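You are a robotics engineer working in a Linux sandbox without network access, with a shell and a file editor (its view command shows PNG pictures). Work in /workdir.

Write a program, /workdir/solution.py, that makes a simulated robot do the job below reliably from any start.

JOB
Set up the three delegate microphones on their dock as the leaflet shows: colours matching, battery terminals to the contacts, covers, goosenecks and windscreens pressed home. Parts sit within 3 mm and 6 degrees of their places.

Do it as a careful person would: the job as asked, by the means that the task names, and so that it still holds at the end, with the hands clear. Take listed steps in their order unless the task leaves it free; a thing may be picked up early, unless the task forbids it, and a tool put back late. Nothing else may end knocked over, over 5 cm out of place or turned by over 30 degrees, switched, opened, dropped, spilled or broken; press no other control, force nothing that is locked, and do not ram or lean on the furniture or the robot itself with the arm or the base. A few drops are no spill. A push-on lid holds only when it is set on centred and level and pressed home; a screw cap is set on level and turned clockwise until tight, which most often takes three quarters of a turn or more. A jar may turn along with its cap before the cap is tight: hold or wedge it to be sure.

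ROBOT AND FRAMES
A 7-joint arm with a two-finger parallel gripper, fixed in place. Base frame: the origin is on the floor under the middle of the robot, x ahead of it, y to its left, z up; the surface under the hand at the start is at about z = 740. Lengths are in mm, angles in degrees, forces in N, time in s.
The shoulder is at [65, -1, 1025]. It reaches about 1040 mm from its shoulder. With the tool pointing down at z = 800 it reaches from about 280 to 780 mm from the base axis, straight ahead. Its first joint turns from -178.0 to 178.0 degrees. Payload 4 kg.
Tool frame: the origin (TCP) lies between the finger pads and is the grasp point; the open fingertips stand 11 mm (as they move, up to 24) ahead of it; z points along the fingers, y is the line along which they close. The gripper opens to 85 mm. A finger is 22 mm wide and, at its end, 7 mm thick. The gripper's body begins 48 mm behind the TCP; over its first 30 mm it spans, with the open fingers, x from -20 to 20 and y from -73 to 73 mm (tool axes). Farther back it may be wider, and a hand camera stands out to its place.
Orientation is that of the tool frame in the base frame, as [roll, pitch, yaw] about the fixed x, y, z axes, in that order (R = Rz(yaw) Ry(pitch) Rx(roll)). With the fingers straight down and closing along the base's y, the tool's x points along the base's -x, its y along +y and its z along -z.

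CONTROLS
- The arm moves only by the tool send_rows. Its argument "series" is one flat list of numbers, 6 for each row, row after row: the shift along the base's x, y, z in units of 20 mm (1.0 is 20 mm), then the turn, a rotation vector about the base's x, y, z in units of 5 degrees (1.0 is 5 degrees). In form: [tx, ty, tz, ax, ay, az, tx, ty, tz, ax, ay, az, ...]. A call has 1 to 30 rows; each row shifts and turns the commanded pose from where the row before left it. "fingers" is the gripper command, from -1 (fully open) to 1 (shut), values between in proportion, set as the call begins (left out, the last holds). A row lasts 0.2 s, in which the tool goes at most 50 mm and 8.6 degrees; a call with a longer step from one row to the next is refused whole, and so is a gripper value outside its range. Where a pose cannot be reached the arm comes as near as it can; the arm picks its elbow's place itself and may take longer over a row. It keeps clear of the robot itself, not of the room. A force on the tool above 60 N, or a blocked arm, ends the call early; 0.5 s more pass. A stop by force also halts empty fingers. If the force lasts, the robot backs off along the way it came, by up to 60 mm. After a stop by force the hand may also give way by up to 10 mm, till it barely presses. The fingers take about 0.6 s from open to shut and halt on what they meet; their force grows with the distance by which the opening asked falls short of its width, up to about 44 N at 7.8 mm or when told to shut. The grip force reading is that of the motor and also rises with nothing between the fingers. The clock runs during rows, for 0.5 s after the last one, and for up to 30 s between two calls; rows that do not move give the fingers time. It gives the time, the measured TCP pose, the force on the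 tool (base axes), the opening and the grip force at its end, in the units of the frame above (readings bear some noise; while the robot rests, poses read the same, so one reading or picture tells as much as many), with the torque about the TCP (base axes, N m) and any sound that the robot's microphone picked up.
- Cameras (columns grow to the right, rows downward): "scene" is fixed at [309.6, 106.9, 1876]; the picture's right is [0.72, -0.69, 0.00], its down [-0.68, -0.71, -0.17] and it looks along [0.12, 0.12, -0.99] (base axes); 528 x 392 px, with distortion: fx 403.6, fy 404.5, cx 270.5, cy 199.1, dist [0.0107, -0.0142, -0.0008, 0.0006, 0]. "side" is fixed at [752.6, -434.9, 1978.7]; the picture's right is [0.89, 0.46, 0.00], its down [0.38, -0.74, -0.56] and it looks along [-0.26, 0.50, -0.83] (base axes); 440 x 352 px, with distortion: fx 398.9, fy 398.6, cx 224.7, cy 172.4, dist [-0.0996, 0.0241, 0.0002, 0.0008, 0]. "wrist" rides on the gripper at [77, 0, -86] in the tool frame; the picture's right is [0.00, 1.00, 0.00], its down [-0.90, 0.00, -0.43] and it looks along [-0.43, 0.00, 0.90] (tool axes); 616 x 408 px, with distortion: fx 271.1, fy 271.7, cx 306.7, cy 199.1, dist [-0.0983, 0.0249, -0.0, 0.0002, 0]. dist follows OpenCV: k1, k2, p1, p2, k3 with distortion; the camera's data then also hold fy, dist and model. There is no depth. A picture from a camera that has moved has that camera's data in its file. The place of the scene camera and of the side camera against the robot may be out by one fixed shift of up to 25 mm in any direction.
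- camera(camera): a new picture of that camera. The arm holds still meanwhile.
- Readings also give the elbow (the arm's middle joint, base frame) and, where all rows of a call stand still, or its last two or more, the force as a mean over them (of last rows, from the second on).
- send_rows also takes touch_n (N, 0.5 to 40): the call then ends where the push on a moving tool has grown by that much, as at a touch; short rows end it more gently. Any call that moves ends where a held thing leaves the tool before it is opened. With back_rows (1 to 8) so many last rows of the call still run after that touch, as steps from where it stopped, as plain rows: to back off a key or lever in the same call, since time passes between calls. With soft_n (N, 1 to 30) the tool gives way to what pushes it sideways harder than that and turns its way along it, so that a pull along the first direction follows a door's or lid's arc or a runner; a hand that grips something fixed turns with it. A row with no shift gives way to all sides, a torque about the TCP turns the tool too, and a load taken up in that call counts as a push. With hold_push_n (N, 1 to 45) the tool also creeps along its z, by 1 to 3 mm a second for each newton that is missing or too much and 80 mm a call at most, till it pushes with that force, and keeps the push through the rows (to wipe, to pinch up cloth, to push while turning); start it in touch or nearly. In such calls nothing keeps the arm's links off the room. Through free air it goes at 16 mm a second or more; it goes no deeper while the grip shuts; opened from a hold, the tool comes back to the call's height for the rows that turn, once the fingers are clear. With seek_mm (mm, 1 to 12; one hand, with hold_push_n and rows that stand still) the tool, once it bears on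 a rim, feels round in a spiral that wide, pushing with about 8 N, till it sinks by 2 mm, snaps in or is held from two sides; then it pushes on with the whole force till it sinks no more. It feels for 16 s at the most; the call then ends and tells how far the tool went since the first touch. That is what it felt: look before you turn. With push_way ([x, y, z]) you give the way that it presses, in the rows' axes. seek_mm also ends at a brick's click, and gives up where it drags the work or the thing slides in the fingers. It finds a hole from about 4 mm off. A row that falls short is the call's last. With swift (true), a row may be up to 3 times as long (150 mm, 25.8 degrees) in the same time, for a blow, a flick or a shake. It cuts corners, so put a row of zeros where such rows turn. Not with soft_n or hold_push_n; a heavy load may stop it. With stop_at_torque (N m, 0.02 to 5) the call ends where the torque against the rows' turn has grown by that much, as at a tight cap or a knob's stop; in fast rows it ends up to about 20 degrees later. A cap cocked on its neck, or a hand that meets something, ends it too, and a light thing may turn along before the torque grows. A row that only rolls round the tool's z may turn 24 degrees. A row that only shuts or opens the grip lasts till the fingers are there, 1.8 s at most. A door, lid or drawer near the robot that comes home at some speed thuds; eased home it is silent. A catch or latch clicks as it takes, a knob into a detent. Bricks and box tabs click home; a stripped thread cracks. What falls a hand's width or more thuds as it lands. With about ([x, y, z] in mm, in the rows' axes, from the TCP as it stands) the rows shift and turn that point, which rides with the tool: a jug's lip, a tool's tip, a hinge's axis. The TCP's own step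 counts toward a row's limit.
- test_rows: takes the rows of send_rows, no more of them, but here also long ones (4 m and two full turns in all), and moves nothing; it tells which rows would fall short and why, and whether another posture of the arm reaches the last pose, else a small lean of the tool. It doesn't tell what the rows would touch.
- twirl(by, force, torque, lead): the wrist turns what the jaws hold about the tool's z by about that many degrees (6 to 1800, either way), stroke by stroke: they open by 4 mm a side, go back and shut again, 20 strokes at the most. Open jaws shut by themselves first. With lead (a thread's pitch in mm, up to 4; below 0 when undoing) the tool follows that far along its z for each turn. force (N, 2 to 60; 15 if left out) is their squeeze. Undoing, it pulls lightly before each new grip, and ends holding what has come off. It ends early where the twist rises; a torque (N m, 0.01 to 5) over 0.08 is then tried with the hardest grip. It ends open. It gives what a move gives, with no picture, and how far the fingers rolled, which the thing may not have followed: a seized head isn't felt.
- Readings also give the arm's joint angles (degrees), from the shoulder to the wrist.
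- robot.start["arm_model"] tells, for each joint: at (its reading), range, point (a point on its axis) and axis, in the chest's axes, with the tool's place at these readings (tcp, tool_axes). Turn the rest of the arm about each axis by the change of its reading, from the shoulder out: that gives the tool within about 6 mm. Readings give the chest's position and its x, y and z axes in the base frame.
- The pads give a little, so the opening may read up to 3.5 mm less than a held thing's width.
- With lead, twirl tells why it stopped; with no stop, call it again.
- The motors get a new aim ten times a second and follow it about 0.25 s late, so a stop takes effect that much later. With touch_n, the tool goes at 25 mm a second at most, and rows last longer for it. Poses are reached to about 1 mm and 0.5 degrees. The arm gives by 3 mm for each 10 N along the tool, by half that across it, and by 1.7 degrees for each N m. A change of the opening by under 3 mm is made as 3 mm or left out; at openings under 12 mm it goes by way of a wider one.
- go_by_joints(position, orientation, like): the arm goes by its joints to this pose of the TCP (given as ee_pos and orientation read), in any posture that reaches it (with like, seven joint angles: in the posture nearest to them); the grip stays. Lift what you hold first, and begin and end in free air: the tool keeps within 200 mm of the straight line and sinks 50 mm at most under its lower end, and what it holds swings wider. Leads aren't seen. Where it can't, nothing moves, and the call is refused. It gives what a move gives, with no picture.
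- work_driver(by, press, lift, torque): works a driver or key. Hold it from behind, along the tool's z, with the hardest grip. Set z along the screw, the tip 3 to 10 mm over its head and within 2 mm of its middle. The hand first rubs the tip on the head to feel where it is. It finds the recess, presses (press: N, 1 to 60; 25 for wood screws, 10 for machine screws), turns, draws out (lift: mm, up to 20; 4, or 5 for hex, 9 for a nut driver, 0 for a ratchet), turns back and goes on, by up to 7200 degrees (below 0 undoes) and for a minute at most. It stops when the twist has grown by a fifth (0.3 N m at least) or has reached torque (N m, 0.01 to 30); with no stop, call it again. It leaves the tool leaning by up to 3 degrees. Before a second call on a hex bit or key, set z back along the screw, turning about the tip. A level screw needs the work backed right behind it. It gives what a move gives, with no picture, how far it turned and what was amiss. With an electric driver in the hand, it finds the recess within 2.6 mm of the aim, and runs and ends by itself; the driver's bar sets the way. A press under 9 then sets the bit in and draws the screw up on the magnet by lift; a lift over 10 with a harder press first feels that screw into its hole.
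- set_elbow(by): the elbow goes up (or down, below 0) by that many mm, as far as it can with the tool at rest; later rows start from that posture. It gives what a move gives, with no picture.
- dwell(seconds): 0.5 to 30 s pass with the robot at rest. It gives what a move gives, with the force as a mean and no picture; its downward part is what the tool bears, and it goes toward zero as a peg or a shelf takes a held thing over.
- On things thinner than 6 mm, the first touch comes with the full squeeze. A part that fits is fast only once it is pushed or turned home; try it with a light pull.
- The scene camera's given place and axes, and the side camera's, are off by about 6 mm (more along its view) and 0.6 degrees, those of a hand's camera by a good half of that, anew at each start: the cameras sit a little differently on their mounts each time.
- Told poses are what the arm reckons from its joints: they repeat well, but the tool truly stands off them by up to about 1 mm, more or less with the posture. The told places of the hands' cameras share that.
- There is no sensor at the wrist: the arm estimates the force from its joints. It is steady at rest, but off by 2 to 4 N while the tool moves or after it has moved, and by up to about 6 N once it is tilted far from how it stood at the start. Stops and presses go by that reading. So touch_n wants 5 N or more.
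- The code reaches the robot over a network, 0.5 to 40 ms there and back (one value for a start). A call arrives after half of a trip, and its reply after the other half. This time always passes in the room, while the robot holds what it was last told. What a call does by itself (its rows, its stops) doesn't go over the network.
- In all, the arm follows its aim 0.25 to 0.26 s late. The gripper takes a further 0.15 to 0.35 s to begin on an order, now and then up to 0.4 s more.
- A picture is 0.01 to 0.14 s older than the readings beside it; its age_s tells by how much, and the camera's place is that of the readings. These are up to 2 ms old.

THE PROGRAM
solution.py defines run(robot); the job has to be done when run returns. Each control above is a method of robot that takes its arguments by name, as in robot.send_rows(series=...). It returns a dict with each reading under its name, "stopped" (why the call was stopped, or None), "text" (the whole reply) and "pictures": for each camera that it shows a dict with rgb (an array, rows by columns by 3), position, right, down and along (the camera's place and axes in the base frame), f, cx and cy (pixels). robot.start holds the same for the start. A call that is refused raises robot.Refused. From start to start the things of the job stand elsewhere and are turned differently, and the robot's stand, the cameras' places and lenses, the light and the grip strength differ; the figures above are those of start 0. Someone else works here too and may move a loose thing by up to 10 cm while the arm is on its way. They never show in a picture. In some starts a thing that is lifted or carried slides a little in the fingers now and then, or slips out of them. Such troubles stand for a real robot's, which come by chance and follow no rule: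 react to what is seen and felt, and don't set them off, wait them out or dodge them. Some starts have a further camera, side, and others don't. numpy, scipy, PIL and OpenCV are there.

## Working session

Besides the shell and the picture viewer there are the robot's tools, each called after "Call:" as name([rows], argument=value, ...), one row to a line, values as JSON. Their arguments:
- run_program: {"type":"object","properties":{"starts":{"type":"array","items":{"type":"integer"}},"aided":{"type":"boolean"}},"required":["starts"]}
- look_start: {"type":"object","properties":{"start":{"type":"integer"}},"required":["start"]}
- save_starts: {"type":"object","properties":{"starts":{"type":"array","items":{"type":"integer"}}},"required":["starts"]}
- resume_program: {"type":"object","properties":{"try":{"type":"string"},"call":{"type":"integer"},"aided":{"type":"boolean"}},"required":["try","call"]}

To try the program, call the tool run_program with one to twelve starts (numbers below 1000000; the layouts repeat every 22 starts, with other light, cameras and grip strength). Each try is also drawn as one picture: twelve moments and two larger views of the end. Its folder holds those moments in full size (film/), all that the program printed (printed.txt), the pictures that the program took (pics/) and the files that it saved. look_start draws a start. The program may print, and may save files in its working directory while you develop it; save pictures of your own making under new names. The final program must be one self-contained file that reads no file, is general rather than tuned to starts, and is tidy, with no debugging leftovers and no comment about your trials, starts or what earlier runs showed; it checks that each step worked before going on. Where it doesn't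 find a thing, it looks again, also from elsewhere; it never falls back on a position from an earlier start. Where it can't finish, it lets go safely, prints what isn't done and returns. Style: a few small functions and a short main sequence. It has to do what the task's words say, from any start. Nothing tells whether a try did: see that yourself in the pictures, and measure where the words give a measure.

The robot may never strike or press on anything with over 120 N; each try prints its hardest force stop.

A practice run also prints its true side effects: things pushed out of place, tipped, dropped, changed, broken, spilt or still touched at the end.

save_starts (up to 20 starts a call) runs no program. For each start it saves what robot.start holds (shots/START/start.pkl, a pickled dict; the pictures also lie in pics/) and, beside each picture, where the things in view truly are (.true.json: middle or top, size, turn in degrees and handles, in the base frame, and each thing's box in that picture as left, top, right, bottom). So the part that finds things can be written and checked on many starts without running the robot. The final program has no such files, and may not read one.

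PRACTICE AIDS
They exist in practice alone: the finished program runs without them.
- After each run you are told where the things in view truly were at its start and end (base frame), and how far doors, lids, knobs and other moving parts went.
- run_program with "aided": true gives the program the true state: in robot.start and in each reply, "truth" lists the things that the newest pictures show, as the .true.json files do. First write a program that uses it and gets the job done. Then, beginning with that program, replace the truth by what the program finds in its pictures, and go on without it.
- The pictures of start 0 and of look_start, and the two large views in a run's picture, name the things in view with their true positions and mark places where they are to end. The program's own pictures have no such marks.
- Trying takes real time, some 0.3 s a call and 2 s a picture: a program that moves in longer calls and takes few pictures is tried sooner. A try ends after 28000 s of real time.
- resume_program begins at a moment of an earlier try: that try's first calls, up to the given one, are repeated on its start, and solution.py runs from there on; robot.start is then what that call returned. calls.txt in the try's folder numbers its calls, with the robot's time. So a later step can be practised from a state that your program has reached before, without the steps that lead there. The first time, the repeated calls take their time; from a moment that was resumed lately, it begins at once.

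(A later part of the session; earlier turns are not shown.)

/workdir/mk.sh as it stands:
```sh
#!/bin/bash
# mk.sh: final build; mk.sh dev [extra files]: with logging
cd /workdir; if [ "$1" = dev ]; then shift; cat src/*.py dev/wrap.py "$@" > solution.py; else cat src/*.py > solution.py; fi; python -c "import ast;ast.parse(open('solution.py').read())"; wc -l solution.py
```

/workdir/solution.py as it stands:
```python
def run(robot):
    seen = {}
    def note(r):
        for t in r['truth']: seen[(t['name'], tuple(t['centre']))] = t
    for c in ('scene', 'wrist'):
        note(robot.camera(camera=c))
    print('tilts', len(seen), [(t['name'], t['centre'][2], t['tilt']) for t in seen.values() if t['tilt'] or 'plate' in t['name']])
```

Call:
resume_program(try="029_start3306", call=565, aided=true)

```text
start 3306: the program ran to its end; ended at 1033 s after 2 calls; force stops 0; side effects: none; picture: runs/036_start3306/film.png
truly, at the start (base frame, mm): charging dock middle [470.0, 330.0, 751.0], turned -49.0 degrees; delegate unit middle [300.0, 522.0, 758.0], turned -59.0 degrees; block battery middle [420.0, 140.0, 749.0], turned 105.0 degrees; name plate middle [761.0, 58.0, 778.0], turned -42.0 degrees; delegate unit middle [75.0, 513.0, 758.0], turned -1.0 degrees; block battery middle [566.0, 145.0, 749.0], turned -149.0 degrees; name plate middle [660.0, 149.0, 778.0], turned -42.0 degrees; delegate unit middle [172.0, 636.0, 758.0], turned -92.0 degrees; block battery middle [663.0, 340.0, 749.0], turned 137.0 degrees; name plate middle [710.0, 104.0, 778.0], turned -42.0 degrees; battery cover middle [451.0, 600.0, 747.0], turned 80.0 degrees; gooseneck middle [752.0, 151.0, 837.0], turned 48.0 degrees; foam windscreen middle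 [576.0, 33.0, 753.0], turned -86.0 degrees; battery cover middle [166.0, 429.0, 747.0], turned -69.0 degrees; gooseneck middle [803.0, 105.0, 837.0], turned 48.0 degrees; foam windscreen middle [360.0, 181.0, 753.0], turned -163.0 degrees
truly, at the end (base frame, mm): charging dock middle [470.0, 330.0, 751.0], turned -49.0 degrees; delegate unit middle [410.0, 403.0, 772.0], turned -48.0 degrees; block battery middle [413.0, 404.0, 776.0], turned -48.0 degrees; name plate middle [366.0, 362.0, 798.0], turned -48.0 degrees; delegate unit middle [474.0, 334.0, 772.0], turned -49.0 degrees; block battery middle [538.0, 264.0, 776.0], turned -49.0 degrees; name plate middle [429.0, 296.0, 798.0], turned -49.0 degrees; delegate unit middle [537.0, 262.0, 772.0], turned -49.0 degrees; block battery middle [476.0, 335.0, 776.0], turned -49.0 degrees; name plate middle [493.0, 223.0, 798.0], turned -49.0 degrees; battery cover middle [412.0, 404.0, 793.0], turned 132.0 degrees; gooseneck middle [449.0, 438.0, 857.0], turned 85.0 degrees; foam windscreen middle [449.0, 438.0, 934.0], turned 178.0 degrees; battery cover middle [476.0, 335.0, 793.0], turned -49.0 degrees; gooseneck middle [514.0, 368.0, 857.0], turned 79.0 degrees; foam windscreen middle [514.0, 368.0, 934.0], turned -125.0 degrees
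tilts 16 [('name plate', 798.0, 0), ('name plate', 798.0, 0), ('name plate', 798.0, 3)]
```

Call:
resume_program(try="029_start3307", call=548, aided=true)

```text
start 3307: the program ran to its end; ended at 994 s after 2 calls; force stops 0; side effects: none; picture: runs/037_start3307/film.png
truly, at the start (base frame, mm): charging dock middle [540.0, -203.0, 751.0], turned -100.0 degrees; delegate unit middle [525.0, 11.0, 758.0], turned -96.0 degrees; block battery middle [336.0, -429.0, 749.0], turned 78.0 degrees; name plate middle [466.0, -568.0, 778.0], turned -91.0 degrees; delegate unit middle [694.0, 173.0, 758.0], turned -116.0 degrees; block battery middle [368.0, -276.0, 749.0], turned 2.0 degrees; name plate middle [469.0, -432.0, 778.0], turned -91.0 degrees; delegate unit middle [528.0, 115.0, 758.0], turned -95.0 degrees; block battery middle [295.0, -370.0, 749.0], turned 79.0 degrees; name plate middle [468.0, -500.0, 778.0], turned -91.0 degrees; battery cover middle [288.0, 96.0, 747.0], turned -73.0 degrees; gooseneck middle [531.0, -502.0, 837.0], turned -1.0 degrees; foam windscreen middle [323.0, -525.0, 753.0], turned 97.0 degrees; battery cover middle [344.0, 242.0, 747.0], turned -70.0 degrees; gooseneck middle [529.0, -570.0, 837.0], turned -1.0 degrees; foam windscreen middle [320.0, -613.0, 753.0], turned -58.0 degrees
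truly, at the end (base frame, mm): charging dock middle [540.0, -203.0, 751.0], turned -100.0 degrees; delegate unit middle [561.0, -111.0, 772.0], turned -100.0 degrees; block battery middle [545.0, -203.0, 776.0], turned -100.0 degrees; name plate middle [503.0, -100.0, 798.0], turned -100.0 degrees; delegate unit middle [544.0, -203.0, 772.0], turned -100.0 degrees; block battery middle [530.0, -297.0, 776.0], turned -100.0 degrees; name plate middle [485.0, -192.0, 798.0], turned -101.0 degrees; delegate unit middle [529.0, -297.0, 772.0], turned -100.0 degrees; block battery middle [562.0, -110.0, 776.0], turned -101.0 degrees; name plate middle [471.0, -289.0, 798.0], turned -100.0 degrees; battery cover middle [563.0, -111.0, 793.0], turned -100.0 degrees; gooseneck middle [613.0, -119.0, 857.0], turned 48.0 degrees; foam windscreen middle [613.0, -119.0, 934.0], turned 83.0 degrees; battery cover middle [546.0, -204.0, 793.0], turned -100.0 degrees; gooseneck middle [595.0, -213.0, 857.0], turned 32.0 degrees; foam windscreen middle [595.0, -213.0, 934.0], turned 176.0 degrees
tilts 16 [('name plate', 798.0, 0), ('name plate', 798.0, 0), ('name plate', 798.0, 3)]
```

Call:
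resume_program(try="029_start3308", call=588, aided=true)

```text
start 3308: the program ran to its end; ended at 1062 s after 2 calls; force stops 0; side effects: none; picture: runs/038_start3308/film.png
truly, at the start (base frame, mm): charging dock middle [519.0, 283.0, 751.0], turned -39.0 degrees; delegate unit middle [424.0, 496.0, 758.0], turned -46.0 degrees; block battery middle [478.0, 82.0, 749.0], turned 173.0 degrees; name plate middle [725.0, -23.0, 778.0], turned -59.0 degrees; delegate unit middle [199.0, 600.0, 758.0], turned -85.0 degrees; block battery middle [236.0, 363.0, 749.0], turned 163.0 degrees; name plate middle [655.0, 93.0, 778.0], turned -59.0 degrees; delegate unit middle [299.0, 491.0, 758.0], turned 137.0 degrees; block battery middle [546.0, 43.0, 749.0], turned -118.0 degrees; name plate middle [690.0, 35.0, 778.0], turned -59.0 degrees; battery cover middle [160.0, 426.0, 747.0], turned 151.0 degrees; gooseneck middle [744.0, 68.0, 837.0], turned 31.0 degrees; foam windscreen middle [677.0, -151.0, 753.0], turned -74.0 degrees; battery cover middle [157.0, 302.0, 747.0], turned -39.0 degrees; gooseneck middle [779.0, 9.0, 837.0], turned 31.0 degrees; foam windscreen middle [782.0, 175.0, 753.0], turned -110.0 degrees
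truly, at the end (base frame, mm): charging dock middle [519.0, 283.0, 751.0], turned -39.0 degrees; delegate unit middle [448.0, 345.0, 772.0], turned -38.0 degrees; block battery middle [450.0, 347.0, 776.0], turned -39.0 degrees; name plate middle [409.0, 297.0, 798.0], turned -38.0 degrees; delegate unit middle [523.0, 287.0, 772.0], turned -39.0 degrees; block battery middle [597.0, 228.0, 776.0], turned -39.0 degrees; name plate middle [486.0, 239.0, 798.0], turned -39.0 degrees; delegate unit middle [597.0, 227.0, 772.0], turned -39.0 degrees; block battery middle [525.0, 289.0, 776.0], turned -37.0 degrees; name plate middle [560.0, 179.0, 798.0], turned -39.0 degrees; battery cover middle [449.0, 347.0, 793.0], turned 142.0 degrees; gooseneck middle [480.0, 386.0, 857.0], turned 91.0 degrees; foam windscreen middle [480.0, 386.0, 934.0], turned 175.0 degrees; battery cover middle [524.0, 288.0, 793.0], turned -39.0 degrees; gooseneck middle [556.0, 327.0, 857.0], turned 73.0 degrees; foam windscreen middle [556.0, 327.0, 934.0], turned -115.0 degrees
tilts 16 [('name plate', 798.0, 3), ('name plate', 798.0, 0), ('name plate', 798.0, 0)]
```

Call:
resume_program(try="029_start3309", call=504, aided=true)

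```text
start 3309: the program ran to its end; ended at 950 s after 2 calls; force stops 0; side effects: none; picture: runs/039_start3309/film.png
truly, at the start (base frame, mm): charging dock middle [528.0, 276.0, 751.0], turned -49.0 degrees; delegate unit middle [390.0, 425.0, 758.0], turned 131.0 degrees; block battery middle [592.0, 44.0, 749.0], turned -174.0 degrees; name plate middle [739.0, -5.0, 778.0], turned -50.0 degrees; delegate unit middle [113.0, 603.0, 758.0], turned -164.0 degrees; block battery middle [384.0, 208.0, 749.0], turned -97.0 degrees; name plate middle [653.0, 100.0, 778.0], turned -50.0 degrees; delegate unit middle [401.0, 626.0, 758.0], turned -33.0 degrees; block battery middle [192.0, 355.0, 749.0], turned 108.0 degrees; name plate middle [696.0, 47.0, 778.0], turned -50.0 degrees; battery cover middle [310.0, 269.0, 747.0], turned -54.0 degrees; gooseneck middle [745.0, 88.0, 837.0], turned 40.0 degrees; foam windscreen middle [479.0, 36.0, 753.0], turned -6.0 degrees; battery cover middle [206.0, 255.0, 747.0], turned 32.0 degrees; gooseneck middle [788.0, 35.0, 837.0], turned 40.0 degrees; foam windscreen middle [946.0, 168.0, 753.0], turned -75.0 degrees
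truly, at the end (base frame, mm): charging dock middle [528.0, 276.0, 751.0], turned -49.0 degrees; delegate unit middle [472.0, 351.0, 772.0], turned -49.0 degrees; block battery middle [596.0, 211.0, 776.0], turned -49.0 degrees; name plate middle [426.0, 313.0, 798.0], turned -50.0 degrees; delegate unit middle [533.0, 280.0, 772.0], turned -49.0 degrees; block battery middle [473.0, 352.0, 776.0], turned -49.0 degrees; name plate middle [488.0, 240.0, 798.0], turned -49.0 degrees; delegate unit middle [594.0, 208.0, 772.0], turned -49.0 degrees; block battery middle [534.0, 281.0, 776.0], turned -50.0 degrees; name plate middle [549.0, 169.0, 798.0], turned -49.0 degrees; battery cover middle [473.0, 353.0, 793.0], turned -50.0 degrees; gooseneck middle [511.0, 385.0, 857.0], turned 79.0 degrees; foam windscreen middle [511.0, 385.0, 934.0], turned 137.0 degrees; battery cover middle [534.0, 281.0, 793.0], turned -49.0 degrees; gooseneck middle [572.0, 314.0, 857.0], turned 50.0 degrees; foam windscreen middle [572.0, 314.0, 934.0], turned -174.0 degrees
tilts 16 [('name plate', 798.0, 0), ('name plate', 798.0, 0), ('name plate', 798.0, 0)]
```

Call:
resume_program(try="029_start3310", call=594, aided=true)

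```text
start 3310: the program ran to its end; ended at 1117 s after 2 calls; force stops 0; side effects: none; picture: runs/040_start3310/film.png
truly, at the start (base frame, mm): charging dock middle [543.0, -147.0, 751.0], turned 92.0 degrees; delegate unit middle [586.0, 83.0, 758.0], turned -103.0 degrees; block battery middle [368.0, -509.0, 749.0], turned -106.0 degrees; name plate middle [477.0, -505.0, 778.0], turned -93.0 degrees; delegate unit middle [720.0, 301.0, 758.0], turned -105.0 degrees; block battery middle [384.0, -434.0, 749.0], turned -55.0 degrees; name plate middle [485.0, -370.0, 778.0], turned -93.0 degrees; delegate unit middle [546.0, 243.0, 758.0], turned -118.0 degrees; block battery middle [382.0, -299.0, 749.0], turned 78.0 degrees; name plate middle [481.0, -437.0, 778.0], turned -93.0 degrees; battery cover middle [416.0, 198.0, 747.0], turned -153.0 degrees; gooseneck middle [543.0, -441.0, 837.0], turned -3.0 degrees; foam windscreen middle [633.0, -444.0, 753.0], turned 2.0 degrees; battery cover middle [314.0, 155.0, 747.0], turned -137.0 degrees; gooseneck middle [539.0, -509.0, 837.0], turned -3.0 degrees; foam windscreen middle [352.0, -204.0, 753.0], turned 13.0 degrees
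truly, at the end (base frame, mm): charging dock middle [543.0, -147.0, 751.0], turned 92.0 degrees; delegate unit middle [544.0, -242.0, 772.0], turned 93.0 degrees; block battery middle [543.0, -243.0, 776.0], turned 93.0 degrees; name plate middle [602.0, -238.0, 798.0], turned 93.0 degrees; delegate unit middle [540.0, -148.0, 772.0], turned 92.0 degrees; block battery middle [535.0, -52.0, 776.0], turned 92.0 degrees; name plate middle [601.0, -145.0, 798.0], turned 92.0 degrees; delegate unit middle [536.0, -52.0, 772.0], turned 92.0 degrees; block battery middle [538.0, -148.0, 776.0], turned 93.0 degrees; name plate middle [597.0, -49.0, 798.0], turned 92.0 degrees; battery cover middle [542.0, -242.0, 793.0], turned 93.0 degrees; gooseneck middle [492.0, -245.0, 857.0], turned 64.0 degrees; foam windscreen middle [492.0, -245.0, 934.0], turned -128.0 degrees; battery cover middle [538.0, -148.0, 793.0], turned -88.0 degrees; gooseneck middle [488.0, -150.0, 857.0], turned 21.0 degrees; foam windscreen middle [488.0, -150.0, 934.0], turned -133.0 degrees
tilts 16 [('name plate', 798.0, 2), ('name plate', 798.0, 0), ('name plate', 798.0, 0)]
```

```bash
cd /workdir; ./mk.sh; cmp solution.py /tmp/final_029.py && cmp solution.py runs/029_start3300/solution.py && echo same; ls runs/029_start3305/pics | wc -l
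```

```text
1622 solution.py
same
230
```

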